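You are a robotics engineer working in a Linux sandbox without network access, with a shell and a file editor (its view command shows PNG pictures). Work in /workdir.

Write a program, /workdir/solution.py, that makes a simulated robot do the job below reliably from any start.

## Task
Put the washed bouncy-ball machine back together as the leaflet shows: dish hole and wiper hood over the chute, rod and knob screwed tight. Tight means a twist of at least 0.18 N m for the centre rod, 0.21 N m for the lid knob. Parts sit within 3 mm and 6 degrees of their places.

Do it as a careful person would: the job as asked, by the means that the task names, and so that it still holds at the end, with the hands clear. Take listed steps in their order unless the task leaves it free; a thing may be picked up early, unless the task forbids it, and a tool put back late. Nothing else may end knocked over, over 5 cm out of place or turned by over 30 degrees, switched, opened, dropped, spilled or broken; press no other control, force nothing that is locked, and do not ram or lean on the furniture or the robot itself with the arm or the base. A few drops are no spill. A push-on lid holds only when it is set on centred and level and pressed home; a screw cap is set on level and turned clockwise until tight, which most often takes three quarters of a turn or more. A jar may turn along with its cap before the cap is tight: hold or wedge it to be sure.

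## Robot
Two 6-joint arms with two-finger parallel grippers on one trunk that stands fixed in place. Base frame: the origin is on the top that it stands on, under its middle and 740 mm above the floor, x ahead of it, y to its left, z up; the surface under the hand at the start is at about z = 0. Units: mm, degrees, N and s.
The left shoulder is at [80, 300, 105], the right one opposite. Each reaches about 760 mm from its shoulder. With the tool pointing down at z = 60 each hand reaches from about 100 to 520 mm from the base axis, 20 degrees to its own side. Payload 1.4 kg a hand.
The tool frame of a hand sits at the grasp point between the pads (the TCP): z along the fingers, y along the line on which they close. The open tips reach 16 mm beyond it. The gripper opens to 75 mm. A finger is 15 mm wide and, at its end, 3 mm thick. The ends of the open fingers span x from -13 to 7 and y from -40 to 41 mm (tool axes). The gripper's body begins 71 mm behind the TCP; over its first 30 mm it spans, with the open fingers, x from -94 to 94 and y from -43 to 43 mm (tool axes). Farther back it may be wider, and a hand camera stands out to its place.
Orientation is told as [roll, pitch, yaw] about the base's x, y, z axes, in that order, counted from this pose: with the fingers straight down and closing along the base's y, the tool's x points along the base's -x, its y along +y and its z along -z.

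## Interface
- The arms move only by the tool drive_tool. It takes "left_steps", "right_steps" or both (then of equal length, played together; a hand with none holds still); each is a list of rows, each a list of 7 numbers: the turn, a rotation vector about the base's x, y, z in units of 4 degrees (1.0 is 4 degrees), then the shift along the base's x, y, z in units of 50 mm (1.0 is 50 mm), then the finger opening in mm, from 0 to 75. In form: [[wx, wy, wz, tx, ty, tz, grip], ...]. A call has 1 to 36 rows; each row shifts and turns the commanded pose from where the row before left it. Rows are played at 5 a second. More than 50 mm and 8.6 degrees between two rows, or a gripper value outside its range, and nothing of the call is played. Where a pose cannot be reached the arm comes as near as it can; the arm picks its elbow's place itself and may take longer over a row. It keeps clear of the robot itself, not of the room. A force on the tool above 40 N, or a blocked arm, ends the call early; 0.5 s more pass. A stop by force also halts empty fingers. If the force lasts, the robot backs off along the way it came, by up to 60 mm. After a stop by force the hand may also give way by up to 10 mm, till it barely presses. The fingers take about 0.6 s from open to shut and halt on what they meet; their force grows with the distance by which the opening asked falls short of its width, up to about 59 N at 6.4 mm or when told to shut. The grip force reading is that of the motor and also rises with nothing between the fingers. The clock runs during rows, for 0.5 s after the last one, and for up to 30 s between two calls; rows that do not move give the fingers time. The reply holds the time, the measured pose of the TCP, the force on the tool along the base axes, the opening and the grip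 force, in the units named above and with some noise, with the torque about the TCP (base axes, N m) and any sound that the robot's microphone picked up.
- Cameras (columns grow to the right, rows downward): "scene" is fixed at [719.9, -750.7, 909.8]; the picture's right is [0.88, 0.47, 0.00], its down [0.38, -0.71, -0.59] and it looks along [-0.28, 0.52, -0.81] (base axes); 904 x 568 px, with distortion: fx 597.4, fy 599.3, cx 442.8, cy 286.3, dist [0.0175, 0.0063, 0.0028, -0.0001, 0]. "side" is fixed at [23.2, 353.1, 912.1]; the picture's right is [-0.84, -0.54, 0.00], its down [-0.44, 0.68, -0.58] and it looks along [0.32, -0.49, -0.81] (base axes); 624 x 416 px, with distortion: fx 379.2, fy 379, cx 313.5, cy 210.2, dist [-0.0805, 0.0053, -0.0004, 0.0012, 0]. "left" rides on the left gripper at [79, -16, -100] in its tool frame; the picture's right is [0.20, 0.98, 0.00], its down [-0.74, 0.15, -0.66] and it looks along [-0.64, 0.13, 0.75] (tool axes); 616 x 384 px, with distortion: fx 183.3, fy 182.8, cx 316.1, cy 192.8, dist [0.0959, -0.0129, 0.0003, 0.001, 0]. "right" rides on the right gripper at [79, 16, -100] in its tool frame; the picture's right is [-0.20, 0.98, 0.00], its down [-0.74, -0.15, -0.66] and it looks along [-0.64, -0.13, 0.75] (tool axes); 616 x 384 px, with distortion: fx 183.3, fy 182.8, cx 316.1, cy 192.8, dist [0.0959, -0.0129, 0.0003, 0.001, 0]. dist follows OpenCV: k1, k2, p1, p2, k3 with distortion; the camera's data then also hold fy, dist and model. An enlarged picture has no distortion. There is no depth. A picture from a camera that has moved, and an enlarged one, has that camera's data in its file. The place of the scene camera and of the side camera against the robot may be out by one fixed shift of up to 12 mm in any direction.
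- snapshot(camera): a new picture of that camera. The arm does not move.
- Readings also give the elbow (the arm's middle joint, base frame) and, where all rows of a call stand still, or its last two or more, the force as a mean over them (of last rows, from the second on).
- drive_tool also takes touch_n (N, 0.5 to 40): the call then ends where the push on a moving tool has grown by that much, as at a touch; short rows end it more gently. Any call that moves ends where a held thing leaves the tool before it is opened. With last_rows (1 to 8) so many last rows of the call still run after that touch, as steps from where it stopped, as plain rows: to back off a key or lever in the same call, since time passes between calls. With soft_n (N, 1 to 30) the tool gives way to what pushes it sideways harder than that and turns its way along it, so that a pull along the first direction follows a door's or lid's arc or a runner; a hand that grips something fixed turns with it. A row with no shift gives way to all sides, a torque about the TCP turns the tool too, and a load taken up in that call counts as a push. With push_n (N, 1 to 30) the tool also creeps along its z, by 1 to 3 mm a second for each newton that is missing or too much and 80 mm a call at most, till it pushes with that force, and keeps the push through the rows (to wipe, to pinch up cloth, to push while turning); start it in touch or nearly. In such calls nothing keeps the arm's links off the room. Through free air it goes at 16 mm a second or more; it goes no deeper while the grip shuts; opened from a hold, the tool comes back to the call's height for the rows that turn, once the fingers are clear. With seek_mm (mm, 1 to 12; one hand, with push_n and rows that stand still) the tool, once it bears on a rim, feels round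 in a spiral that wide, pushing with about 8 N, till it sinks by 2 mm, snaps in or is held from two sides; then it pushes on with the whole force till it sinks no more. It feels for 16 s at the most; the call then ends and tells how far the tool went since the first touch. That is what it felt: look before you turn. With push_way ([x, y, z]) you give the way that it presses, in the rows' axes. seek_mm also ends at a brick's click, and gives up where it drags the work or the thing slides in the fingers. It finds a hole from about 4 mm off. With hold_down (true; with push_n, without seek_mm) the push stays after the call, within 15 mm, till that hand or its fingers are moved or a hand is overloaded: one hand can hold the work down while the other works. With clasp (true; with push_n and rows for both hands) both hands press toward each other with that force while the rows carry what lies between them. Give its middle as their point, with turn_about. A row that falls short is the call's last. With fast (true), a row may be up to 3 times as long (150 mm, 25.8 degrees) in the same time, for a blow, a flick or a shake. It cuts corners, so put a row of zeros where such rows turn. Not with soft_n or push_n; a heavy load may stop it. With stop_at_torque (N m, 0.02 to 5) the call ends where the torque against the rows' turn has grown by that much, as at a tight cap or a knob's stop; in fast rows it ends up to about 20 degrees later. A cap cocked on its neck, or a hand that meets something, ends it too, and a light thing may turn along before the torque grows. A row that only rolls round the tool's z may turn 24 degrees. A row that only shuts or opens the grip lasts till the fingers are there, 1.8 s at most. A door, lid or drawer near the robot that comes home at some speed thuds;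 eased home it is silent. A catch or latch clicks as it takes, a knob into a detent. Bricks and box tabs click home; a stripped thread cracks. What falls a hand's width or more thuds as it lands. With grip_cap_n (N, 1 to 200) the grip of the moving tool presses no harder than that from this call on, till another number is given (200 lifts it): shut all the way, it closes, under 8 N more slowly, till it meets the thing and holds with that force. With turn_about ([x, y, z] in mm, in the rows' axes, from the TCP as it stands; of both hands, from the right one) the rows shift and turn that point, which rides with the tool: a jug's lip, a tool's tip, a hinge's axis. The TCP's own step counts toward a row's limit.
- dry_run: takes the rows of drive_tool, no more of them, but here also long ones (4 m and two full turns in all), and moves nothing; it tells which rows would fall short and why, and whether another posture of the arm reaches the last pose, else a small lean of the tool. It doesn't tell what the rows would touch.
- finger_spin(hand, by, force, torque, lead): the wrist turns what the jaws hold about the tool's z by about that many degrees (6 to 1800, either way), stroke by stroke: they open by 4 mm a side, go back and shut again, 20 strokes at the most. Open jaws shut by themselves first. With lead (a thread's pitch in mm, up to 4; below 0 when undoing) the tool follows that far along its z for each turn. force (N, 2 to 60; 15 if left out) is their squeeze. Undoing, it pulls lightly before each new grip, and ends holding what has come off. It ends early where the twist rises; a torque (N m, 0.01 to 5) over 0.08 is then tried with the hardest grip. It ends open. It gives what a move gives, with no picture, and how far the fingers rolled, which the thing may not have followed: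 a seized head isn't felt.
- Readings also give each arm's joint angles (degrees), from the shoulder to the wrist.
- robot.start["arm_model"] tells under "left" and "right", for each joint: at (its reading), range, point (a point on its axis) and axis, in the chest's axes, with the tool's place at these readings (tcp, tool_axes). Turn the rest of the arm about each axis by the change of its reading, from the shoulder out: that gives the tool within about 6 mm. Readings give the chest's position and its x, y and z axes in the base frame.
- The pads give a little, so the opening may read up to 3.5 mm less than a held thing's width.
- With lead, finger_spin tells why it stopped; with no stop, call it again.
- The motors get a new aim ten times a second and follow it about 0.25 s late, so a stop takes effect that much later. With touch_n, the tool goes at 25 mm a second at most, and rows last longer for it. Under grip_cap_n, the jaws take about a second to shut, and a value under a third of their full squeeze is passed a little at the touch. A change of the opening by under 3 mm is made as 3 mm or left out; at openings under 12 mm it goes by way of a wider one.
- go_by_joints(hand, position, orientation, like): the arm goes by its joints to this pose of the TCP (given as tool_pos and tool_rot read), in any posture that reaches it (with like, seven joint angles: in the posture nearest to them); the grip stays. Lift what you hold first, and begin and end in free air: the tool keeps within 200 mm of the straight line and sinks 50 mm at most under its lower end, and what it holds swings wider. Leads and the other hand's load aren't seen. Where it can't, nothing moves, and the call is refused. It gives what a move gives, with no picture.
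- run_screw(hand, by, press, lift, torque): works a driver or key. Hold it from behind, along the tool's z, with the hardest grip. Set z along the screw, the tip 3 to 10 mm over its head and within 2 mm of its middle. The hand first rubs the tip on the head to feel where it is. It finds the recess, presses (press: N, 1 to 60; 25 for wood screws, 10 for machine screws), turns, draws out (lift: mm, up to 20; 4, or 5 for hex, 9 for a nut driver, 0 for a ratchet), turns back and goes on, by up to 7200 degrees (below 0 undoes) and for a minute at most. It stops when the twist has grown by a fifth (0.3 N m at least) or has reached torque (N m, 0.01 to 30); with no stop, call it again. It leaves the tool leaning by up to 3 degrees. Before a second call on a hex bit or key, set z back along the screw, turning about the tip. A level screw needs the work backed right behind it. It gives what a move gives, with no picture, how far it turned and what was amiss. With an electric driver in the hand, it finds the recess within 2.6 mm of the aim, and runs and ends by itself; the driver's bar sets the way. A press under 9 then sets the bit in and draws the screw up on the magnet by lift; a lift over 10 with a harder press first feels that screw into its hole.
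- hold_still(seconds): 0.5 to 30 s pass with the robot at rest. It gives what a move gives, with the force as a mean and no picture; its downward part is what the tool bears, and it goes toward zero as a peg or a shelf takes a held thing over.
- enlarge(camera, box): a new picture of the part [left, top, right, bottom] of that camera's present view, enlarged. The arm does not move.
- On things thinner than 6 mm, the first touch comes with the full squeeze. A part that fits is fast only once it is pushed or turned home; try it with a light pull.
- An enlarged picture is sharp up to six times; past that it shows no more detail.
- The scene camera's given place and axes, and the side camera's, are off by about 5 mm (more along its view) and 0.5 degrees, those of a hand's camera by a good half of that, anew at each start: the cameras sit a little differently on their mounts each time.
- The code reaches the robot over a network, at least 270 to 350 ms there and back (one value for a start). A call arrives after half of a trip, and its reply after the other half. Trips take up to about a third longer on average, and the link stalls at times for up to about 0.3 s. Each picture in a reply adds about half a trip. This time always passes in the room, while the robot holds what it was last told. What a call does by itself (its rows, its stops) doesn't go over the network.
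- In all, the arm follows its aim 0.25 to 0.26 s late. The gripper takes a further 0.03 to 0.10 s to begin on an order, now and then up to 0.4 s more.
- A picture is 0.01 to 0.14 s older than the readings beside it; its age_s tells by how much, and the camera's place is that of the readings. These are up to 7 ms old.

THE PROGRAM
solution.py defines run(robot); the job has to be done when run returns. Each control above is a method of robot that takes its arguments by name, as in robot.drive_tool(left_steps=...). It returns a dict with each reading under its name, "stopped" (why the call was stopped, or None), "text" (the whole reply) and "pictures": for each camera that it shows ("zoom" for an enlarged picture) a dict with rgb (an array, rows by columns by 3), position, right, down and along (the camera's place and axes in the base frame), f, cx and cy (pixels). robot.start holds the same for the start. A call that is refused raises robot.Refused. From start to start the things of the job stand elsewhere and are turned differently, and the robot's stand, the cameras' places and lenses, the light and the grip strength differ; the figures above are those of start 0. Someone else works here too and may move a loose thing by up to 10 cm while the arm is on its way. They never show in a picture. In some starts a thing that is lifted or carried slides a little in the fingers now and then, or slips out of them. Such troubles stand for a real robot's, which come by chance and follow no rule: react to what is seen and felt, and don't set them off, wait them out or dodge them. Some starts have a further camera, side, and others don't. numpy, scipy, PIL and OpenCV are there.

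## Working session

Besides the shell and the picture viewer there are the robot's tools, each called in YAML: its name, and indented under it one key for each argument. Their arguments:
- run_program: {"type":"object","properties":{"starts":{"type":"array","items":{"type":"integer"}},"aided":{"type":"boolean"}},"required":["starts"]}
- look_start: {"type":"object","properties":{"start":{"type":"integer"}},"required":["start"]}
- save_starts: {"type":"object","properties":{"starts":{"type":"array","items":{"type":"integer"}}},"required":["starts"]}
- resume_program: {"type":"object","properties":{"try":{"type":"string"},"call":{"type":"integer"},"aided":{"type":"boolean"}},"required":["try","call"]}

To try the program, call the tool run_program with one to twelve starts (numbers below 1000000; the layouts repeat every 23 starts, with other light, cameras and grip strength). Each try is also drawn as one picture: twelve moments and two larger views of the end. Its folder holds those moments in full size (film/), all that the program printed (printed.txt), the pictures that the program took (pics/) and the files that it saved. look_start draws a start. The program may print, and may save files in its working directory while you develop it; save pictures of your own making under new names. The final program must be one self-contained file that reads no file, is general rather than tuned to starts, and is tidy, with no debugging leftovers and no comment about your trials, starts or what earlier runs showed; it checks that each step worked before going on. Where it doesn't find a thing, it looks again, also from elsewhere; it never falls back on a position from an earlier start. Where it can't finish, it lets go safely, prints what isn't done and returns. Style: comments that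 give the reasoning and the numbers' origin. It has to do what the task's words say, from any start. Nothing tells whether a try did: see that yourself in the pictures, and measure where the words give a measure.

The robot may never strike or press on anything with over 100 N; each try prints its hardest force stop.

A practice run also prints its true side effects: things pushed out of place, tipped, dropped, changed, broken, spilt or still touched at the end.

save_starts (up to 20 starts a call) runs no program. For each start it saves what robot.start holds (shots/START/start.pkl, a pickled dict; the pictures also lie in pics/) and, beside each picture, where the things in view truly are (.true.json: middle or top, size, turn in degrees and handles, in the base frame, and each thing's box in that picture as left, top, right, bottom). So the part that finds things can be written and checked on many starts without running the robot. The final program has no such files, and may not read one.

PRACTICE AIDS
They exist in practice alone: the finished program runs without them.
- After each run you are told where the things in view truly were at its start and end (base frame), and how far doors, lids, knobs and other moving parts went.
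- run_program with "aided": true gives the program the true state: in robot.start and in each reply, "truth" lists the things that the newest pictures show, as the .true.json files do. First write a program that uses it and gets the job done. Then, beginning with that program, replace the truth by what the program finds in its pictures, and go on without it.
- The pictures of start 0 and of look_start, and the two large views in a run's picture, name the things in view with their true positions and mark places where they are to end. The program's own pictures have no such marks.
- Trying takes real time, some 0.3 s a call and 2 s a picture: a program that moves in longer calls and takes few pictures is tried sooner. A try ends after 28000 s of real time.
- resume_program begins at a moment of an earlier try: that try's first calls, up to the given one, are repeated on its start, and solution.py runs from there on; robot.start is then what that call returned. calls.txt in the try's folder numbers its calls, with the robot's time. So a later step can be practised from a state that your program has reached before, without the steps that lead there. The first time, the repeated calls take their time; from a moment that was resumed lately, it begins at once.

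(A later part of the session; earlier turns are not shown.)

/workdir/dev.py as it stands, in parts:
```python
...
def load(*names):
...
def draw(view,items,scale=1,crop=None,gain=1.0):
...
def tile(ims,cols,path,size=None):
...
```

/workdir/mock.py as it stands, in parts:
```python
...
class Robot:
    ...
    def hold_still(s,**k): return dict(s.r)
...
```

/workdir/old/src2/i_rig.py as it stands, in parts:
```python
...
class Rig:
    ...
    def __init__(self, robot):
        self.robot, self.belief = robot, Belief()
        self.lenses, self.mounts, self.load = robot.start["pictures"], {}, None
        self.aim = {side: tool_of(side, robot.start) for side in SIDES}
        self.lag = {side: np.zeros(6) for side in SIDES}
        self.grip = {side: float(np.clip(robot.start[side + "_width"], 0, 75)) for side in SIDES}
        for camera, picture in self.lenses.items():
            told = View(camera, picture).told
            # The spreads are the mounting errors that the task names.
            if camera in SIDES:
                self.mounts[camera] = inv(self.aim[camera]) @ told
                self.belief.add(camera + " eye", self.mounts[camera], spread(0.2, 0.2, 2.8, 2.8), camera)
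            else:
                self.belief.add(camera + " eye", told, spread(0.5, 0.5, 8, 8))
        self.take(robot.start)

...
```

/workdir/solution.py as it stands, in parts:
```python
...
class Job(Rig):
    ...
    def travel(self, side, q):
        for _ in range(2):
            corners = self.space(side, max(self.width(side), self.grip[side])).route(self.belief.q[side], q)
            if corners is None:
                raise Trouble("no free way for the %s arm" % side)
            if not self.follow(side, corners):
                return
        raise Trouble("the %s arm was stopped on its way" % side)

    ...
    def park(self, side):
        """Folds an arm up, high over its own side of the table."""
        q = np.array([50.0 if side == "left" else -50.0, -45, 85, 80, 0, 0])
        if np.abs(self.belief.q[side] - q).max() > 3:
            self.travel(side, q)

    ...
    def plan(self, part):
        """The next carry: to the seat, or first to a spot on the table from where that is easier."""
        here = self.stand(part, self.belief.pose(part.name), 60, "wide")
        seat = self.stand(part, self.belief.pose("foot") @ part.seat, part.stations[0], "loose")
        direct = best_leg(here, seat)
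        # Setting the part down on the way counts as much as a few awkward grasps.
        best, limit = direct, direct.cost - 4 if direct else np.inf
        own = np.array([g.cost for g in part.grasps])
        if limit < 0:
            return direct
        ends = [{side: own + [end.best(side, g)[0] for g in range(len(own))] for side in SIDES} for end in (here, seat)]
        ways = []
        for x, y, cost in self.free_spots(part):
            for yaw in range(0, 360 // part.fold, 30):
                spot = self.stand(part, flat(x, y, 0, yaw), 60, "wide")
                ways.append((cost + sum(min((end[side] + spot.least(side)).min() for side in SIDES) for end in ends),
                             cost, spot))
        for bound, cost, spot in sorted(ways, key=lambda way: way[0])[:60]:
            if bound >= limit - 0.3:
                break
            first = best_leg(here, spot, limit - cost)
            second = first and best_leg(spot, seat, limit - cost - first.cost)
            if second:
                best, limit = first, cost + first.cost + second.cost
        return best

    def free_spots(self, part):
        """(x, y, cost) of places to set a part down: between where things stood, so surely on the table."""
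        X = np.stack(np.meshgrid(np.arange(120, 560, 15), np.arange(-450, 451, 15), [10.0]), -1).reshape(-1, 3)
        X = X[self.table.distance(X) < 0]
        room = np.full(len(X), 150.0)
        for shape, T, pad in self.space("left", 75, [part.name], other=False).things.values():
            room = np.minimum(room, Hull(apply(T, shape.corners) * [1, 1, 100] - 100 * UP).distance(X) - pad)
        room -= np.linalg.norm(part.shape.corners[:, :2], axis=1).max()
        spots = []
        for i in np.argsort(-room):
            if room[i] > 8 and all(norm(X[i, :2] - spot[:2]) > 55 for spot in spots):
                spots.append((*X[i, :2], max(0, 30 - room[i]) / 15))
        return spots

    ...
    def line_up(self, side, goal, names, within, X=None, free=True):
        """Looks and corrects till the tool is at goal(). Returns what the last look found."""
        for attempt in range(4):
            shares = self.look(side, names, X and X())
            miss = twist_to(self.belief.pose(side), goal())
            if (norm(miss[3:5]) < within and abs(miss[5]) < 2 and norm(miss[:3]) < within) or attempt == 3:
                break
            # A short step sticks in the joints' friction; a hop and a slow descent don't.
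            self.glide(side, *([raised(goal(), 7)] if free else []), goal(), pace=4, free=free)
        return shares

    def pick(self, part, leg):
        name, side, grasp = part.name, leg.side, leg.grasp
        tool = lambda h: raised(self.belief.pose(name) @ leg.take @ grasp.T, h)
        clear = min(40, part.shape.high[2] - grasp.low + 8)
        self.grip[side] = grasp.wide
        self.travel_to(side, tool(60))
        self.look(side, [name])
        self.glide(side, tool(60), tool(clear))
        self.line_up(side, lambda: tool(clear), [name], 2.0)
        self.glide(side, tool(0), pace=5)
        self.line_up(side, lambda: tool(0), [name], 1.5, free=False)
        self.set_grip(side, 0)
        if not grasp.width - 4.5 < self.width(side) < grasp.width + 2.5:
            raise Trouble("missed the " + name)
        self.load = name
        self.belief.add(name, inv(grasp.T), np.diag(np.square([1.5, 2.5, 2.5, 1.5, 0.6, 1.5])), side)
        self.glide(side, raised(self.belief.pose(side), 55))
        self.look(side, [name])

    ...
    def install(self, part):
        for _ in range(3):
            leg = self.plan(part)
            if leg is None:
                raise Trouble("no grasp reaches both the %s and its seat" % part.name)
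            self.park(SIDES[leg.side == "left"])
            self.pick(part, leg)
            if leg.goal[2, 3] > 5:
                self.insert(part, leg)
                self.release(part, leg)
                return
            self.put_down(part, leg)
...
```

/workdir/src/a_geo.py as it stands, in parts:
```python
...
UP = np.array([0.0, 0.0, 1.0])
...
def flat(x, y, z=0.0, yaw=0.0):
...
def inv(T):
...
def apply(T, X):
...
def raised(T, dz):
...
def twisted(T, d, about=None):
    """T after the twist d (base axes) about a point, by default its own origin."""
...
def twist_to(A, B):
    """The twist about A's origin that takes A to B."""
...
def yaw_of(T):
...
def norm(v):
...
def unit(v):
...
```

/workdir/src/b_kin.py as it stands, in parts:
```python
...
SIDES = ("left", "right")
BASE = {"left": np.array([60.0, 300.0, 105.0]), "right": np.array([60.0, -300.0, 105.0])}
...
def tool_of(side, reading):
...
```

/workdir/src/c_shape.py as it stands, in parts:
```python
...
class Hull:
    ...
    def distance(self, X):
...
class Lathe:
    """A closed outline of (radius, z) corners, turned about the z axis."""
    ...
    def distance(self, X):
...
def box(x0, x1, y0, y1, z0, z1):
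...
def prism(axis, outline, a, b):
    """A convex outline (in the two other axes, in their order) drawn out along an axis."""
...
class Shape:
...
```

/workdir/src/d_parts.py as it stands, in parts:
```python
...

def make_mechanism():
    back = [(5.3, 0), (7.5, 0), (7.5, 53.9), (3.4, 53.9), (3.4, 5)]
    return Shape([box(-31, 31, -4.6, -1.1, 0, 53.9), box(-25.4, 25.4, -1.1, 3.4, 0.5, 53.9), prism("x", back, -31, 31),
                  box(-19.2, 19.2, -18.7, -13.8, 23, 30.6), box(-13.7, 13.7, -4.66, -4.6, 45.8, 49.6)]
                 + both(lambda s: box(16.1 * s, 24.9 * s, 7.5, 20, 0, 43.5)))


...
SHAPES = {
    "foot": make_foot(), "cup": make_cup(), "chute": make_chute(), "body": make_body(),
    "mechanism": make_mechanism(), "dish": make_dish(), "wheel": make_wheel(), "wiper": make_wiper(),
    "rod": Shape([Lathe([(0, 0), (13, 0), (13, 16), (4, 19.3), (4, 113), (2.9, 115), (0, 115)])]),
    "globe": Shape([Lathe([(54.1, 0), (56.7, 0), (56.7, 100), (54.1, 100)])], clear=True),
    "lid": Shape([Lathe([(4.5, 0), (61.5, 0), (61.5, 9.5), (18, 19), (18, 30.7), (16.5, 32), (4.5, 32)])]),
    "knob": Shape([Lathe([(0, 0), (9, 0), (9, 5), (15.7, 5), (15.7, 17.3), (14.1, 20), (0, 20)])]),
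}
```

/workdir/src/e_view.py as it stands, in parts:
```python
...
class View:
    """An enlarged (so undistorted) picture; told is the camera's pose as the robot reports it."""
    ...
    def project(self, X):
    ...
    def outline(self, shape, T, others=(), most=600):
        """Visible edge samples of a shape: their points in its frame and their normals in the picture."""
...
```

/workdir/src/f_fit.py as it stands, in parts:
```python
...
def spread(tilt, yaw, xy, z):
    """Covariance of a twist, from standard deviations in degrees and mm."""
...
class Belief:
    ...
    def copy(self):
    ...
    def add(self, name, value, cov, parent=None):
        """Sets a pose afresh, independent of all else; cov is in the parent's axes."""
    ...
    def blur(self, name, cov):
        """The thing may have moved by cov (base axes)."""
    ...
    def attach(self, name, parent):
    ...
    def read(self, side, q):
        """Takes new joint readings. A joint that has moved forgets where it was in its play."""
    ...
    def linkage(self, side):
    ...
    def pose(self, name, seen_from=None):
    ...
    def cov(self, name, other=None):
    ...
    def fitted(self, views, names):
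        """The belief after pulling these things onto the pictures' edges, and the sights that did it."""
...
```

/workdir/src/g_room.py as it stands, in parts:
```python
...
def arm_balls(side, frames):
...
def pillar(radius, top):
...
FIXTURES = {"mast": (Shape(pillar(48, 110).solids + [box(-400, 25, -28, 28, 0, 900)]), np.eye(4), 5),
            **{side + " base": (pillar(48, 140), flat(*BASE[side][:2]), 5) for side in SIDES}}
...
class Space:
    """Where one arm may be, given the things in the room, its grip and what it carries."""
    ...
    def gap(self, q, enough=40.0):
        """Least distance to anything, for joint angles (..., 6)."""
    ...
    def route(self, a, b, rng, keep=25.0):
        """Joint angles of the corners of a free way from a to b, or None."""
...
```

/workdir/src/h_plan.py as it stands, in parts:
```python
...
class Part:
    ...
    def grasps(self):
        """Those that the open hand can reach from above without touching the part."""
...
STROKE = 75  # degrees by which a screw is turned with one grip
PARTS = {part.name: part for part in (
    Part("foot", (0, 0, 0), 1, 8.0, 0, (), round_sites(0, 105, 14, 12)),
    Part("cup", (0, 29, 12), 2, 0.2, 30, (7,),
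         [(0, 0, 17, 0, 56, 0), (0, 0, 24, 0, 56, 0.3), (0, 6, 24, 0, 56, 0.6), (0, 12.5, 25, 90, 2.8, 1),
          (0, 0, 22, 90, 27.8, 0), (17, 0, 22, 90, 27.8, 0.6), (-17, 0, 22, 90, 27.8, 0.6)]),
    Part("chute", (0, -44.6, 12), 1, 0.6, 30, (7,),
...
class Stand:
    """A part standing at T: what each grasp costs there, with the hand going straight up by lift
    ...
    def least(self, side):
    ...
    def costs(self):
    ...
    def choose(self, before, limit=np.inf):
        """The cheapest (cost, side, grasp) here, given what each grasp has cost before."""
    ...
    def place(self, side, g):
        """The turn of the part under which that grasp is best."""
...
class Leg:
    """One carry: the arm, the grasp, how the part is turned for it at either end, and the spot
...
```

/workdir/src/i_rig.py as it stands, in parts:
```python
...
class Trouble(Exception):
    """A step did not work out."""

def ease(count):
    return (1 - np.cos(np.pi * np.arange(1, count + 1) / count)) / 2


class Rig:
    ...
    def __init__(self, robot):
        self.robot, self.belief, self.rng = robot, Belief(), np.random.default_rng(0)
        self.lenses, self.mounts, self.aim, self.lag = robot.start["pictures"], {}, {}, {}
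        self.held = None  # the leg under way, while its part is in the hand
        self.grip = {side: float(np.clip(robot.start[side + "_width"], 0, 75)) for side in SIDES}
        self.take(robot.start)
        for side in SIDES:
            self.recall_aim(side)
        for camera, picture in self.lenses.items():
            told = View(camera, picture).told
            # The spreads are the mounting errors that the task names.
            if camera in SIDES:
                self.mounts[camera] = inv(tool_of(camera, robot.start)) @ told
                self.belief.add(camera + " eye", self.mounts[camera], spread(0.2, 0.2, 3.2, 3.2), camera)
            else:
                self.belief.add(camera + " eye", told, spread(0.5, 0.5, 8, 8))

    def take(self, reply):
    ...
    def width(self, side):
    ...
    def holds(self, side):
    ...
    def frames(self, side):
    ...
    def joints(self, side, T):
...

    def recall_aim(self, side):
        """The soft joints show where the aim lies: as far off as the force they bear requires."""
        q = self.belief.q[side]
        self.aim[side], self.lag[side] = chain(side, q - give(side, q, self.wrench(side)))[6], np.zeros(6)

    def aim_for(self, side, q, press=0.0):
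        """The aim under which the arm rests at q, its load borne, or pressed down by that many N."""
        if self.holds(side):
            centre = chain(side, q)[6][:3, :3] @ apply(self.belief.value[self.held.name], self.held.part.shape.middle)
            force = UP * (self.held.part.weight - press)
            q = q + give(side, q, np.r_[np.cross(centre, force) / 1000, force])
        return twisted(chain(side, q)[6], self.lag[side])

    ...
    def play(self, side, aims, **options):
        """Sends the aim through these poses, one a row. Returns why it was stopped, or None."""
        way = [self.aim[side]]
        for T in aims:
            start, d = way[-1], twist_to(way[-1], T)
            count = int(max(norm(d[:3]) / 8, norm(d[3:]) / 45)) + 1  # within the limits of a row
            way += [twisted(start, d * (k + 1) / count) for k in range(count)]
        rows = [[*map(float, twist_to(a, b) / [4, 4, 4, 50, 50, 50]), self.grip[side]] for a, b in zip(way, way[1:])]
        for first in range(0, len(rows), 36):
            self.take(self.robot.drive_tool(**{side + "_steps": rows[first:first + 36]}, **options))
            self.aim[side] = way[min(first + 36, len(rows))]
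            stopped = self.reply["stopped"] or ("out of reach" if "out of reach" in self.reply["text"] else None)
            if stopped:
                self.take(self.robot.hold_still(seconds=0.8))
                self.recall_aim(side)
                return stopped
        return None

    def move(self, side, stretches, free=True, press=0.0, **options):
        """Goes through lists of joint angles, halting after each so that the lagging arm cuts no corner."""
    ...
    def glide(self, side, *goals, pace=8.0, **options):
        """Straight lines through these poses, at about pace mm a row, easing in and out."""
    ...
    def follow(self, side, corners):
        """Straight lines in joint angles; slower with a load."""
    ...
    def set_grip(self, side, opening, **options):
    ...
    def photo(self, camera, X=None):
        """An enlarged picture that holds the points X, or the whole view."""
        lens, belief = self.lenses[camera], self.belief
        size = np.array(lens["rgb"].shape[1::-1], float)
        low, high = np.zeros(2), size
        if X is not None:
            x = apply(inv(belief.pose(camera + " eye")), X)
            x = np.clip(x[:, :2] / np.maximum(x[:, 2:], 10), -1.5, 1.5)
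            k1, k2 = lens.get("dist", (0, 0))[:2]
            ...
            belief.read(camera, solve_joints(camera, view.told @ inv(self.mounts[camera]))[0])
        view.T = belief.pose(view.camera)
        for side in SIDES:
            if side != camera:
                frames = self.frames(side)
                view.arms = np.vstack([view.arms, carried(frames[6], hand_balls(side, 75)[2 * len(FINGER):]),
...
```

```bash
cd /workdir; python3 - <<'E'
p='src/i_rig.py'; s=open(p).read()
a=s.index('    def recall_aim'); b=s.index('    def aim_for')
s=s[:a]+s[b:]
s=s.replace('''        self.lenses, self.mounts, self.aim, self.lag = robot.start["pictures"], {}, {}, {}
''','''        self.lenses, self.mounts = robot.start["pictures"], {}
        self.aim = {side: tool_of(side, robot.start) for side in SIDES}
        self.lag = {side: np.zeros(6) for side in SIDES}
''').replace('''        for side in SIDES:
            self.recall_aim(side)
''','').replace('''inv(tool_of(camera, robot.start)) @ told''','''inv(self.aim[camera]) @ told''')
s=s.replace('''                self.take(self.robot.hold_still(seconds=0.8))
                self.recall_aim(side)
''','''                # The aim is then left about where the tool got to.
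                self.aim[side] = self.aim_for(side, self.belief.q[side])
''')
open(p,'w').write(s)
E
cat > src/j_room.py <<'E'


# ---------------------------------------------------------------- looking and moving about

SEEN = {"globe": 0.28, "rod": 0.35, "chute": 0.35, "mechanism": 0.35}  # clear and shiny parts show fewer edges
SHIFT = 100  # mm by which someone may move a thing


class Scout(Rig):
    def __init__(self, robot):
        super().__init__(robot)
        self.machine = ["foot"]

    def group(self, name):
        """The things that move with this one."""
        return list(self.machine) if name in self.machine else [name]

    def loose(self):
        """What stands on the table; the foot stands for all that is on it."""
        return [n for n in self.belief.shapes if self.belief.parent[n] is None]

    def around(self, names, camera):
        """Points round these things, as far out as they may be off."""
        belief = self.belief
        doubt = max(np.sqrt(np.trace(belief.cov(n, camera + " eye")[3:, 3:])) for n in names)
        X = np.vstack([apply(belief.pose(n), belief.shapes[n].corners) for n in names])
        return np.vstack([X + d for d in np.vstack([np.eye(3), -np.eye(3)]) * (3 + 2 * doubt)])

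    def see(self, view, names, keep=True):
        """Fits things to a picture. Those that it doesn't bear out are left as they were.

        Tells for each whether it is there, or None where too little of it is in sight.
        """
        for name in set(names) - set(SIDES):
            self.belief.blur(name, spread(0.03, 0.08, 0.08, 0.03))
        there, names = {}, list(names)
        while names:
            trial, sights = self.belief.fitted([view], names)
            for name in names:
                # The machine is judged as a whole, since most of its parts show little.
                mine = [s for s in sights if s.thing in (self.group(name) if name == "foot" else [name])]
                found, needed = (sum(len(s.pts) * share(s) for s in mine)
                                 for share in (lambda s: s.match, lambda s: SEEN.get(s.thing, 0.4)))
                there[name] = bool(found > needed) if needed > 10 else None
            wrong = [n for n in names if there[n] is False or (n in self.machine and there.get("foot") is False)]
            if not wrong:
                self.belief = trial if keep else self.belief
                break
            names = [n for n in names if n not in wrong]
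        return there

    def look(self, camera, names, X=None):
        return self.see(self.photo(camera, self.around(names, camera) if X is None else X), names)

    def cameras(self, side):
        return sorted(self.lenses, key=lambda camera: (camera != side, camera in SIDES))

    def in_sight(self, camera, names):
        """How many edge samples of these things a camera could see now."""
        view = self.masked(View(camera + " eye", self.lenses[camera]))
        return sum(len(self.belief.outline(view, name, 200)[0]) for name in names)

    def confirm(self, side, name):
        """Is the thing where it is thought to be? Asks one camera after the other."""
        group = self.group(name)
        for camera in self.cameras(side):
            if self.in_sight(camera, group) > 30:
                there = self.look(camera, group)[group[0]]
                if there is not None:
                    return there
        return None

    def look_round(self, side):
        """Checks all that this hand's camera sees, and finds again what has moved."""
        names = [n for name in self.loose() for n in self.group(name)]
        there = self.see(self.photo(side), names, keep=False)
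        moved = [n for n in self.loose() if there[n] is False and not self.confirm(side, n)]
        for name in moved:
            self.find(name)
        return moved

    def space(self, side, opening, things=None):
        """The room for an arm and its load; with things given, for a bare arm among those alone."""
        belief, mate = self.belief, SIDES[side == "left"]
        if things is not None:
            return Space(belief.linkage(side), things, opening)
        load = (self.held.part.shape, belief.value[self.held.name]) if self.holds(side) else None
        return Space(belief.linkage(side), self.things(), opening, arm_balls(mate, self.frames(mate)), load)

    def things(self, without=()):
        belief = self.belief
        return {n: (shape, belief.pose(n), 0 if n in self.machine else 4 if n in PARTS else 8)
                for n, shape in belief.shapes.items() if n not in (*SIDES, *without) and belief.parent[n] not in SIDES}

    def wary_space(self, side):
        """The room that is left wherever a part may have been moved to meanwhile."""
        space = self.space(side, self.grip[side] or self.width(side))
        for name in set(self.loose()) & set(PARTS):
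            X = np.vstack([apply(self.belief.pose(n, name), SHAPES[n].corners) for n in self.group(name)])
            zone = pillar(round(np.hypot(*X[:, :2].T).max() + SHIFT, -1), round(X[:, 2].max(), -1))
            space.things[name + " zone"] = (zone, flat(*self.belief.pose(name)[:2, 3]), -10)
        return space

    def travel(self, side, q, wary=False):
        if np.abs(q - self.belief.q[side]).max() < 1:
            return
        near = self.space(side, self.grip[side] or self.width(side))
        for space, keep in [(self.wary_space(side), 20)] * wary + [(near, 25), (near, 10)]:
            corners = space.route(self.belief.q[side], q, self.rng, keep)
            if corners is not None:
                stopped = self.follow(side, corners)
                if stopped:
                    raise Trouble("the %s arm was stopped on its way: %s" % (side, stopped))
                return
        raise Trouble("no free way for the %s arm" % side)

    def above(self, side, T):
        """Joint angles of a safe pose over T. High up, the arm can only point outward."""
        out = unit((T[:3, 3] - BASE[side]) * [1, 1, 0])
        moves = sorted(((up + 2 * lean + 1.2 * abs(back), up, lean, back) for up in range(0, 320, 20)
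                        for lean in range(0, 61, 10) for back in range(-80, 161, 40)))
        q, room = self.belief.linkage(side).joints(np.array(
            [twisted(T, np.r_[np.cross(out, UP) * lean, UP * up - out * back]) for _, up, lean, back in moves]))
        space, q = self.wary_space(side), q[room > 6]
        for first in range(0, len(q), 30):
            free = np.flatnonzero(space.gap(q[first:first + 30]) > 22)
            if len(free):
                return q[first + free[0]]
        return None

    def rise(self, side):
        q = self.above(side, self.belief.pose(side))
        if q is not None:
            self.travel(side, q)

    def park(self, side):
        """Folds an arm up, high over its own side of the table."""
        q = np.array([50.0 if side == "left" else -50.0, -45, 85, 80, 0, 0])
        if np.abs(self.belief.q[side] - q).max() > 5:
            self.rise(side)
            self.travel(side, q, wary=True)

    def approach(self, side, goal, name):
        """Crosses high over the table, makes sure that nothing has moved, and only then goes down."""
        lookout = self.above(side, goal())
        self.rise(side)
        if lookout is not None:
            self.travel(side, lookout, wary=True)
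        if name is not None and self.confirm(side, name) is False:
            self.find(name)
            raise Moved(name)
        if self.look_round(side):
            raise Moved("a part")
        self.travel(side, self.joints(side, goal()))
E
cat > src/k_job.py <<'E'


# ---------------------------------------------------------------- the job

class Job(Scout):
    def __init__(self, robot):
        super().__init__(robot)
        self.shunned = {}  # extra cost of grasps that have failed

    # ---- planning

    def stand(self, part, T, things, **way):
        space = functools.lru_cache(None)(lambda side, opening: self.space(side, opening, things))
        return Stand(part, T, {side: self.belief.linkage(side) for side in SIDES}, space, **way)

    def seat_stand(self, part, foot, things):
        return self.stand(part, foot @ part.seat, things, lift=part.over, sweep=STROKE if part.tight else 0, opening="loose")

    def plan(self, part):
        """The next carry: to the seat, or first to a spot on the table from where that is easier."""
        things = self.things([part.name])
        own = {side: np.array([g.cost + self.shunned.get((part.name, side, i), 0) for i, g in enumerate(part.grasps)])
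               for side in SIDES}
        if self.held:
            first = {side: np.where((np.arange(len(own[side])) == self.held.g) & self.holds(side), own[side], np.inf)
                     for side in SIDES}
        else:
            here = self.stand(part, self.belief.pose(part.name), things)
            first = {side: own[side] + cost for side, cost in here.costs().items()}
        seat = self.seat_stand(part, self.belief.pose("foot"), things)
        best, end = seat.choose(first), seat
        # Setting the part down on the way counts as much as a few awkward grasps.
        limit = best[0] - 4 if best else np.inf
        if limit > 0:
            last, ways = {side: own[side] + cost for side, cost in seat.costs().items()}, []
            for x, y, cost in self.free_spots(part, things):
                for yaw in range(0, 360 // part.fold, 30):
                    spot = self.stand(part, flat(x, y, 0, yaw), things)
                    ways.append((cost + sum(min((c[side] + spot.least(side)).min() for side in SIDES) for c in (first, last)),
                                 cost, spot))
            for bound, cost, spot in sorted(ways, key=lambda way: way[0])[:80]:
                if bound >= limit - 0.3:
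                    break
                there = spot.choose(first, limit - cost)
                onward = there and spot.choose(last, limit - cost - there[0])
                if onward:
                    best, end, limit = there, spot, cost + there[0] + onward[0]
        if best is None:
            raise Trouble("no grasp reaches both the %s and its seat" % part.name)
        _, side, g = best
        return Leg(part, side, g, None if self.held else here.place(side, g), end.place(side, g), None if end is seat else end.T)

    def free_spots(self, part, things):
        """(x, y, cost) of places to set a part down: between where things stood, so surely on the table."""
        X = np.stack(np.meshgrid(np.arange(120, 560, 15), np.arange(-450, 451, 15), [10.0]), -1).reshape(-1, 3)
        X = X[self.table.distance(X) < 0]
        room = np.full(len(X), 150.0)
        for shape, T, pad in {**FIXTURES, **things}.values():
            room = np.minimum(room, Hull(apply(T, shape.corners) * [1, 1, 100] - 100 * UP).distance(X) - pad)
        room -= np.linalg.norm(part.shape.corners[:, :2], axis=1).max()
        spots = []
        for i in np.argsort(-room):
            if room[i] > 8 and all(norm(X[i, :2] - spot[:2]) > 55 for spot in spots):
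                spots.append((*X[i, :2], max(0, 30 - room[i]) / 15))
        return spots

    # ---- picking up and setting down

    def line_up(self, side, goal, look, within, hop=7):
        """Looks and corrects till the tool is at goal(), within that many mm and degrees."""
        for attempt in range(6):
            look()
            miss = twist_to(self.belief.pose(side), goal())
            if max(norm(miss[:3]), norm(miss[3:5]), abs(miss[5]) - 2) < within * (1 + attempt / 4):
                return
            # A short step sticks in the joints' friction; a hop and a slow descent don't.
            self.glide(side, raised(goal(), hop), goal(), pace=4)
        raise Trouble("the %s hand can't be lined up" % side)

    def pick(self, leg):
        part, name, side, grasp = leg.part, leg.name, leg.side, leg.grasp
        tool = lambda h: raised(self.belief.pose(name) @ leg.take @ grasp.T, h)
        clear = min(40, part.shape.high[2] - grasp.low + 8)

        def look():
            if self.look(side, [name])[name] is False:
                raise Trouble("lost sight of the " + name)

        self.grip[side] = grasp.wide
        self.approach(side, lambda: tool(60), name)
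        look()
        self.glide(side, tool(60), tool(clear))
        self.line_up(side, lambda: tool(clear), look, 2.0)
        self.glide(side, tool(0), pace=5)
        self.line_up(side, lambda: tool(0), look, 1.6)
        self.set_grip(side, 0)
        if not grasp.width - 4.5 < self.width(side) < grasp.width + 2.5:
            self.set_grip(side, grasp.wide)
            raise Trouble("missed the " + name)
        self.held, start = leg, self.belief.pose(side)
        self.belief.add(name, inv(grasp.T), np.diag(np.square([1.5, 2.5, 2.5, 1.5, 0.6, 1.5])), side)
        self.glide(side, start, raised(start, 55))
        self.look(side, [name])

    def let_go(self, opening):
        """Hands the part's weight over to what it stands on, so that the hand doesn't spring up, and opens."""
        side, self.held = self.held.side, None
        self.glide(side, self.belief.pose(side), free=False)
        self.set_grip(side, opening)

    def put_down(self, leg):
        name, side = leg.name, leg.side
        tool = lambda h: raised(leg.spot, h) @ leg.put @ inv(self.belief.value[name])
        self.approach(side, lambda: tool(60), None)
        self.look(side, [name])
        self.glide(side, tool(60), tool(14))
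        self.lower(leg, tool, 14, -12)
        T = self.belief.pose(name)
        self.let_go(leg.grasp.wide)
        self.belief.add(name, flat(*T[:2, 3], 0, yaw_of(T)), spread(0.03, 3, 5, 0.1))
        self.glide(side, raised(self.belief.pose(side), 60))
        self.look(side, [name])

    # ---- putting in

    def height(self, leg, tool):
        """How far the held part is above where tool(0) would put it."""
        part = self.belief.value[leg.name]
        return ((self.belief.pose(leg.side) - tool(0)) @ part)[2, 3]

    def lower(self, leg, tool, start, end):
        """Goes down in short steps, since a soft wrist slides off what it is pressed on. Tells if it got there."""
        for h in np.linspace(start, end, int(np.ceil((start - end) / 4.5)) + 1)[1:]:
            self.move(leg.side, [self.joints(leg.side, np.array([tool(h + 2), tool(h)]))], free=False)
            if self.height(leg, tool) > h + 5:
                return False
        return True

    def sway(self, leg, T, radius, sink):
        """Circles round the tool pose T, pressing straight down just so hard that a free part would sink that far."""
        side, part = leg.side, self.belief.value[leg.name]
        q = self.joints(side, T)
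        soft = ((self.aim_for(side, q) - self.aim_for(side, q, 1.0)) @ part)[2, 3]
        t = np.arange(1, 25) / 24
        size, a = np.sin(np.pi * t), 6 * np.pi * t
        way = [twisted(T, s * np.array([0, 0, 1.5 * np.sin(0.6 * b), radius * np.cos(b), radius * np.sin(b), 0]), (T @ part)[:3, 3])
               for s, b in zip(size, a)]
        self.move(side, [[q, q], self.joints(side, np.array(way))], free=False, press=min(sink / soft, leg.part.weight + 4))

    def watch(self, leg, h, slip):
        """A look at the held part and the machine, either of which may have slipped by about that much."""
        belief, name = self.belief, leg.name
        belief.blur(name, spread(slip, slip, 0.7 * slip, 0.7 * slip))
        belief.blur("foot", spread(0.05, slip, slip, 0.05))
        seat = belief.pose("foot") @ leg.part.seat
        X = np.vstack([self.around([name], leg.side), apply(seat, leg.part.shape.corners),
                       *(seat[:3, 3] + d for d in np.vstack([np.eye(3), -np.eye(3)]) * 45)])
        there = self.look(leg.side, [name] + self.machine, X)
        if there["foot"] is False or there[name] is False:
            raise Trouble("lost sight of the " + (name if there["foot"] else "machine"))

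    def insert(self, leg):
        part, name, side = leg.part, leg.name, leg.side
        seat = lambda h: self.belief.pose("foot") @ raised(part.seat, h) @ leg.put
        tool = lambda h: seat(h) @ inv(self.belief.value[name])
        self.approach(side, lambda: tool(part.over), "foot")
        self.watch(leg, part.over, 1.0)
        self.glide(side, tool(part.over))
        for attempt in range(4):
            h = part.gates[0] + 5
            self.glide(side, tool(h + 7), tool(h), pace=6)
            self.line_up(side, lambda: tool(h), lambda: self.watch(leg, h, 0.3), 0.7)
            for goal in [gate + 5 for gate in part.gates[1:]] + [-3]:
                while not self.lower(leg, tool, h, goal) and self.height(leg, tool) > 2:
                    h = self.height(leg, tool)
                    self.sway(leg, tool(h), 3.5, 8)
                    if self.height(leg, tool) > h - 2:
                        break
                    h = self.height(leg, tool)
                h = self.height(leg, tool)
                if h > goal + 6:
                    break
                if goal < 0:
                    self.sway(leg, tool(max(h, 0)), 1.5, 14)
                self.watch(leg, h, 0.6)
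            miss = twist_to(seat(0), self.belief.pose(name))
            if norm(miss[3:5]) < 2.5 and abs(miss[5]) < 2 and norm(miss[:3]) < 3.5:
                return miss
            self.glide(side, raised(self.belief.pose(side), 6), tool(part.gates[0] + 14), pace=5, free=False)
            self.watch(leg, h, 1.5)
        raise Trouble("the %s doesn't go in" % name)

    def release(self, leg):
        name, side = leg.name, leg.side
        self.belief.attach(name, "foot")
        self.let_go(leg.grasp.loose)
        self.belief.blur(name, spread(1, 1, 0.7, 0.7))
        self.machine.append(name)
        self.glide(side, raised(self.belief.pose(side), min(leg.part.over, 45)), pace=6)
        self.rise(side)
        self.look(side, self.machine)

    def install(self, part):
        for _ in range(8):
            try:
                leg = self.plan(part)
                if not self.held:
                    self.park(SIDES[leg.side == "left"])
                    self.pick(leg)
                self.held = leg
                if leg.spot is None:
                    self.insert(leg)
                    self.release(leg)
                    return
                self.put_down(leg)
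            except Moved:
                pass
        raise Trouble("the %s isn't in" % part.name)
E
python3 - <<'E'
p='/workdir/src/i_rig.py'; s=open(p).read()
s=s.replace('''def ease(count)''','''class Moved(Trouble):
    """A thing was found in a new place, so the plan is out of date."""


def ease(count)''')
s=s.replace('''        view.T = belief.pose(view.camera)
        for side in SIDES:
            if side != camera:
''','''        return self.masked(view)

    def masked(self, view):
        """Tells a view where it was taken from and what the arms hide in it."""
        view.T = self.belief.pose(view.camera)
        for side in SIDES:
            if side + " eye" != view.camera:
''')
open(p,'w').write(s)
E
cat > truthinit.py <<'E'
NAMES={'machine foot':'foot','coin cup':'cup','ball chute':'chute','machine body':'body','coin mechanism':'mechanism','hopper dish':'dish','pocket wheel':'wheel','wiper plate':'wiper','clear globe':'globe','machine lid':'lid','centre rod':'rod','lid knob':'knob','ball machine leaflet':'leaflet','sealed jar of bouncy balls':'jar'}
def truth_pose(t):
    n=NAMES.get(t['name']); return flat(*t['centre'][:2],0,t['yaw'])@flat(0,{'foot':8,'wiper':4.6}.get(n,0))
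def init_truth(job,truth):
    b=job.belief
    for t in truth:
        n=NAMES.get(t['name']); T=truth_pose(t)
        if n not in SHAPES: continue
        b.add(n,T,spread(.03,1.5 if n not in('rod','globe','lid','knob','jar') else .01,1.5,.1)); b.shapes[n]=SHAPES[n]
    job.table=Hull([(*c[:2],z) for n in b.shapes if n in PARTS for c in apply(b.pose(n),b.shapes[n].corners) for z in(-50,50)])
E
python3 - <<'E'
import glob,json
for f in glob.glob('/workdir/shots/3/pics/*scene*.true.json'):
    for t in json.load(open(f))['things']:
        if 'leaflet' in t['name'] or 'jar' in t['name'] or 'rod' in t['name']: print(t)
E
ls pics | head -30; ls view | head -80 | tr '\n' ' '
```

```text
{'name': 'centre rod', 'centre': [487.0, -138.0, 58.0], 'size': [26.0, 26.0, 115.0], 'yaw': -72.0, 'tilt': 0, 'foot_top_z': [0.0, 115.0], 'box': [386, 142, 398, 182]}
{'name': 'ball machine leaflet', 'centre': [653.0, -186.0, 133.0], 'size': [420.0, 193.0, 265.0], 'yaw': -88.0, 'tilt': 0, 'foot_top_z': [0.0, 265.0], 'box': [247, -6, 422, 211]}
{'name': 'sealed jar of bouncy balls', 'centre': [670.0, 480.0, 61.0], 'size': [94.0, 94.0, 122.0], 'yaw': -90.0, 'tilt': 0, 'foot_top_z': [0.0, 122.0], 'box': [87, 287, 161, 360]}
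a.png b.png layouts.png sc0.png sc12.png sc18.png sc6.png z_ball_chute.png z_centre_rod.png z_clear_globe.png z_coin_cup.png z_coin_mechanism.png z_hopper_dish.png z_lid_knob.png z_machine_body.png z_machine_foot.png z_machine_lid.png z_pocket_wheel.png z_red_toy_fish.png z_sealed_jar_of_bouncy_balls.png z_wiper_plate.png 
```

```bash
cd /workdir; cat > /tmp/t.py <<'E'
import dev,pickle,json,glob
exec(dev.load(*'abcde'))
ims=[]
for S,cam in ((21,'scene'),(22,'scene'),(11,'scene'),(4,'side')):
    p=pickle.load(open(f'shots/{S}/start.pkl','rb'))['pictures'][cam]
    tr={t['name']:t for f in glob.glob(f'shots/{S}/pics/*.true.json') for t in json.load(open(f))['things']}
    K=np.array([[p['f'],0,p['cx']],[0,p['fy'],p['cy']],[0,0,1]]); K2=K.copy(); K2[1,1]=p['f']
    v=View(cam,dict(p,rgb=cv2.undistort(p['rgb'],K,np.array(p['dist']),None,K2)))
    t=tr['ball machine leaflet']; T=flat(*t['centre'][:2],0,t['yaw'])
    X=apply(T,Shape([prism('x',[(-96.5,0),(96.5,265),(96.5,0)],-210,210)]).pts[::3])
    im=dev.draw(v,[(X,(0,0,255))],2); c=v.project(X)[0].mean(0)*2
    x0,y0=int(max(0,c[0]-330)),int(max(0,c[1]-300)); ims.append(im[y0:y0+560,x0:x0+660])
dev.tile(ims,2,'view/a.png')
E
python3 - < /tmp/t.py
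```

```text
(no output)
```

View /workdir/view/a.png

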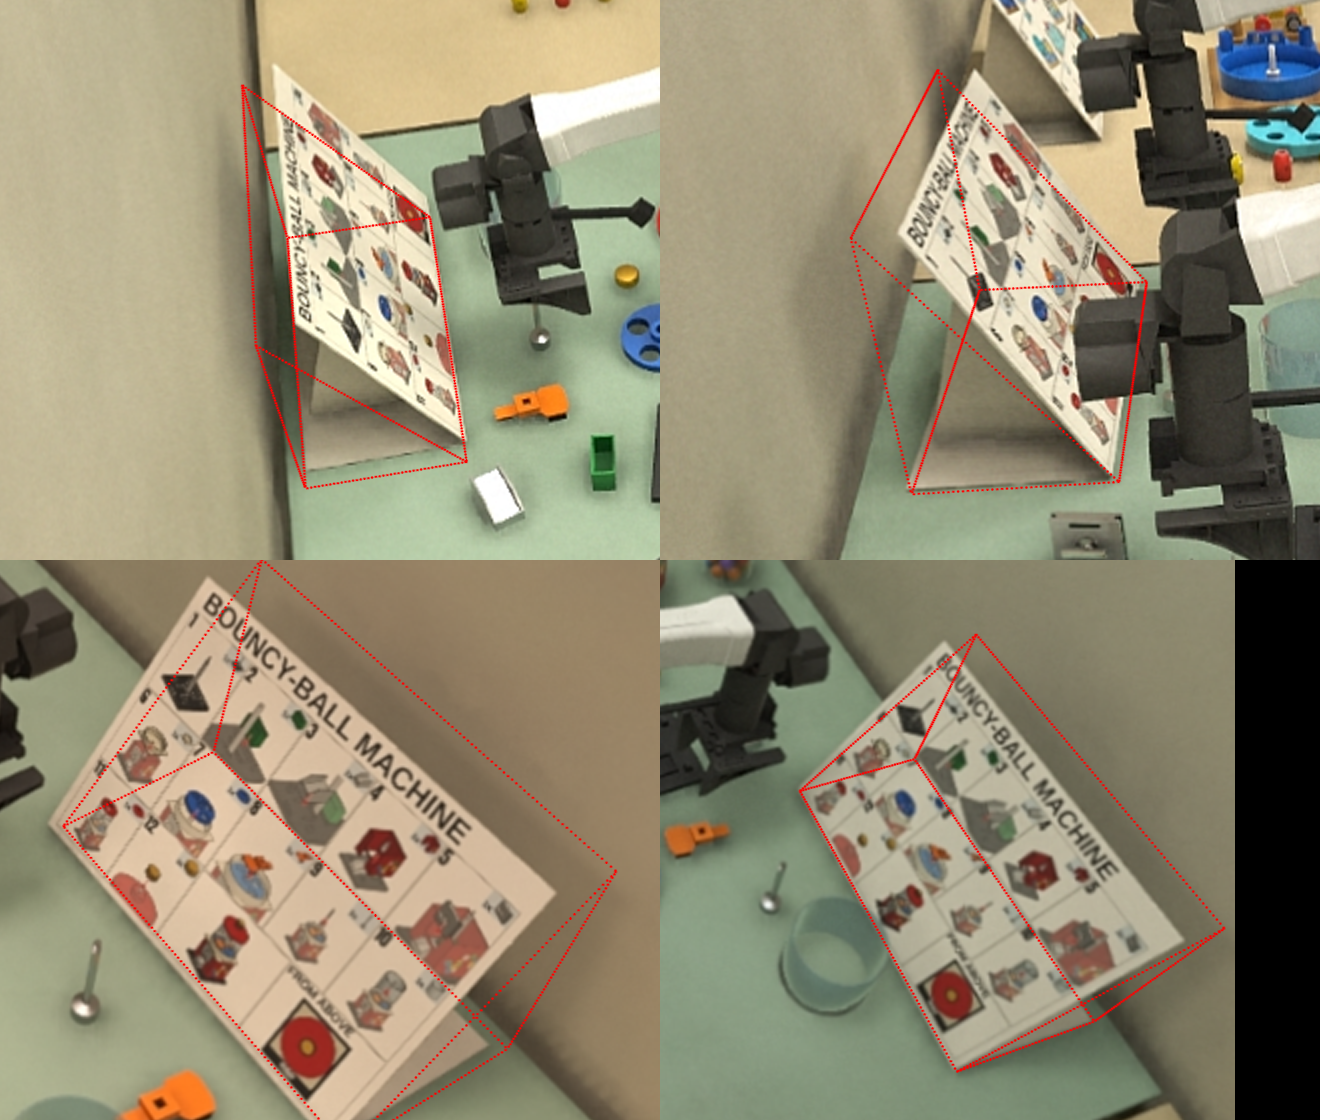

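```bash
cd /workdir; python3 - <<'E'
p='src/d_parts.py'; s=open(p).read()
s=s.replace('''(14.1, 20), (0, 20)])]),
}''','''(14.1, 20), (0, 20)])]),
    # Things to keep clear of. The leaflet is an A3 card that leans back on its base.
    "leaflet": Shape([prism("x", [(-96.5, 2), (-95, 1), (44.5, 264), (43, 265)], -210, 210), box(-210, 210, -95, 96.5, 0, 1.5)]),
    "jar": Shape([Lathe([(0, 0), (44, 0), (44, 106), (47, 106), (47, 122), (0, 122)])]),
}
WALL = Shape([box(-1500, 1500, 115, 400, 0, 900)])  # in the leaflet's frame: it stands at the back of the table''')
open(p,'w').write(s)
p='src/j_room.py'; s=open(p).read()
s=s.replace('''        return {n: (shape, belief.pose(n), 0 if n in self.machine else 4 if n in PARTS else 8)
                for n, shape in belief.shapes.items() if n not in (*SIDES, *without) and belief.parent[n] not in SIDES}
''','''        things = {n: (shape, belief.pose(n), 0 if n in self.machine else 4 if n in PARTS else 8)
                  for n, shape in belief.shapes.items() if n not in (*SIDES, *without) and belief.parent[n] not in SIDES}
        if "leaflet" in things:
            things["wall"] = (WALL, belief.pose("leaflet"), 0)
        return things
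''')
open(p,'w').write(s)
E
cat > plantest.py <<'E'
import dev,pickle,json,glob,time,os
exec(dev.load(*'abcdefghijklmnop')); exec(open('truthinit.py').read())
np.set_printoptions(precision=2,suppress=True,linewidth=200)
class R: pass
for S in eval(os.environ.get('S','range(23)')):
    r=R(); r.start=pickle.load(open(f'shots/{S}/start.pkl','rb'))
    tr={}
    for f in glob.glob(f'shots/{S}/pics/*.true.json'):
        for t in json.load(open(f))['things']: tr[t['name']]=t
    j=Job(r); init_truth(j,tr.values()); line='%2d'%S; t=time.time()
    for n,p in list(PARTS.items())[1:]:
        if n not in j.belief.at: line+=' %s:??'%n[:3]; continue
        line+=' %s:'%n[:3]
        for k in range(3):
            try: leg=j.plan(p)
            except Trouble:
                th=j.things([n]); c=lambda s:min(v.min() for v in s.costs().values())
                line+='--(%.0f,%.0f)'%(c(j.stand(p,j.belief.pose(n),th)),c(j.seat_stand(p,j.belief.pose('foot'),th))); break
            line+='%s%d'%(leg.side[0],leg.grasp.lean)
            if leg.spot is None: break
            j.belief.value[n]=leg.spot; line+='>'
        j.belief.add(n,p.seat,spread(1,1,1,1),'foot'); j.machine.append(n)
    print(line,round(time.time()-t),flush=True)
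E
(S='range(0,23,2)' python3 - < plantest.py > /tmp/p0.txt 2>&1 &  S='range(1,23,2)' python3 - < plantest.py > /tmp/p1.txt 2>&1; wait); sort -n /tmp/p0.txt /tmp/p1.txt
```

```text
 0 cup:r10>r-10 chu:r36 bod:r60>r52 mec:l20>r28 dis:l10>r36 whe:r28 wip:r52 rod:--(inf,1) glo:r52 lid:r52 kno:r52 5
 1 cup:r44 chu:r44>l36 bod:l36>l44 mec:l28 dis:l0>l28 whe:l28 wip:r28 rod:--(1,1) glo:r52 lid:r44 kno:l52 8
 2 cup:l36>l-30 chu:l44 bod:l44 mec:l20 dis:l10>l28 whe:r28 wip:r0>r36 rod:--(1,1) glo:r52 lid:r44 kno:r52 8
 3 cup:l44 chu:l0>l0 bod:l60 mec:l0>l44 dis:l28 whe:l10>l28 wip:r10>l28 rod:--(1,1) glo:r20>l52 lid:l44 kno:l52 7
 4 cup:r44 chu:r20>l36 bod:l20>r52 mec:r20 dis:r28 whe:r28 wip:r20 rod:--(1,1) glo:r52 lid:r44 kno:r52 6
 5 cup:r-10 chu:l36 bod:l60 mec:r28 dis:r28 whe:r28 wip:r36 rod:--(1,1) glo:r52 lid:r44 kno:r52 5
 6 cup:l-10 chu:l36 bod:l20>l44 mec:r28 dis:l28 whe:r0>l28 wip:l44 rod:--(1,1) glo:r20>l52 lid:r52 kno:l52 7
 7 cup:l-20 chu:l-10 bod:--(0,0) mec:r20>l20 dis:l28 whe:l28 wip:l28 rod:--(2,1) glo:l52 lid:l52 kno:l52 7
 8 cup:r-10 chu:l44>r-10 bod:l20>l52 mec:l28>r28 dis:l44 whe:r28 wip:r44 rod:--(1,1) glo:r52 lid:r44 kno:r52 7
 9 cup:l-20 chu:r36 bod:l52 mec:r44 dis:l36 whe:l28 wip:r0>l28 rod:--(1,1) glo:r20>l52 lid:l52 kno:r52 5
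10 cup:--(0,0) chu:r36 bod:l60 mec:r28>l36 dis:l36 whe:r0>r28 wip:r36 rod:--(1,1) glo:r52 lid:r44 kno:l52 8
11 cup:r-10 chu:r36 bod:l36>r36 mec:r28 dis:r28 whe:r28 wip:r36>l44 rod:--(1,1) glo:r52 lid:r44 kno:r52 6
12 cup:l0>r-30 chu:l10>r36 bod:r52 mec:l10>r28 dis:l44 whe:r-20 wip:r10>r28 rod:--(1,1) glo:r52 lid:r44 kno:r52 8
13 cup:l-10 chu:l10>l-10 bod:l20>l52 mec:--(0,inf) dis:l36 whe:l36 wip:l0>l36 rod:--(1,4) glo:--(0,inf) lid:l52 kno:--(0,inf) 5
14 cup:l0>r44 chu:--(0,inf) bod:l44 mec:l36 dis:l0>l28 whe:l28 wip:l28 rod:--(1,1) glo:r20>l52 lid:l52 kno:r52 7
15 cup:r-10 chu:r0 bod:l28>r52 mec:r20 dis:r28 whe:r28 wip:--(inf,0) rod:--(1,1) glo:--(inf,1) lid:r44 kno:r52 6
16 cup:l-20 chu:l28>r0 bod:l44 mec:l36 dis:l28 whe:r0>r28 wip:r28 rod:--(1,1) glo:r52 lid:r44 kno:r52 7
17 cup:r52 chu:r52>l36 bod:l20>r52 mec:l0>l28 dis:l28 whe:r28 wip:r44 rod:--(1,1) glo:r52 lid:r44 kno:l52 7
18 cup:r-10 chu:r-10>r36 bod:r44>r36 mec:l44 dis:r44 whe:r28 wip:r28 rod:--(1,1) glo:r52 lid:r52 kno:--(0,0) 9
19 cup:--(inf,0) chu:r10>r0 bod:l28>r36 mec:l44 dis:l0>r28 whe:r-20 wip:r20 rod:--(1,1) glo:r52 lid:r44 kno:r52 7
20 cup:l52 chu:r20>r-10 bod:l44 mec:l36 dis:r28 whe:r10>r28 wip:r28 rod:--(1,1) glo:r52 lid:r44 kno:l52 7
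21 cup:r10>r-10 chu:r28>l36 bod:l20>r44 mec:l36>r20 dis:r28 whe:r28 wip:r44 rod:--(1,1) glo:r52 lid:r44 kno:r52 8
22 cup:l-10 chu:l36 bod:l28>l36 mec:l28>r44 dis:l28 whe:l28 wip:r20>l28 rod:--(2,1) glo:l52 lid:l44 kno:l52 4
```

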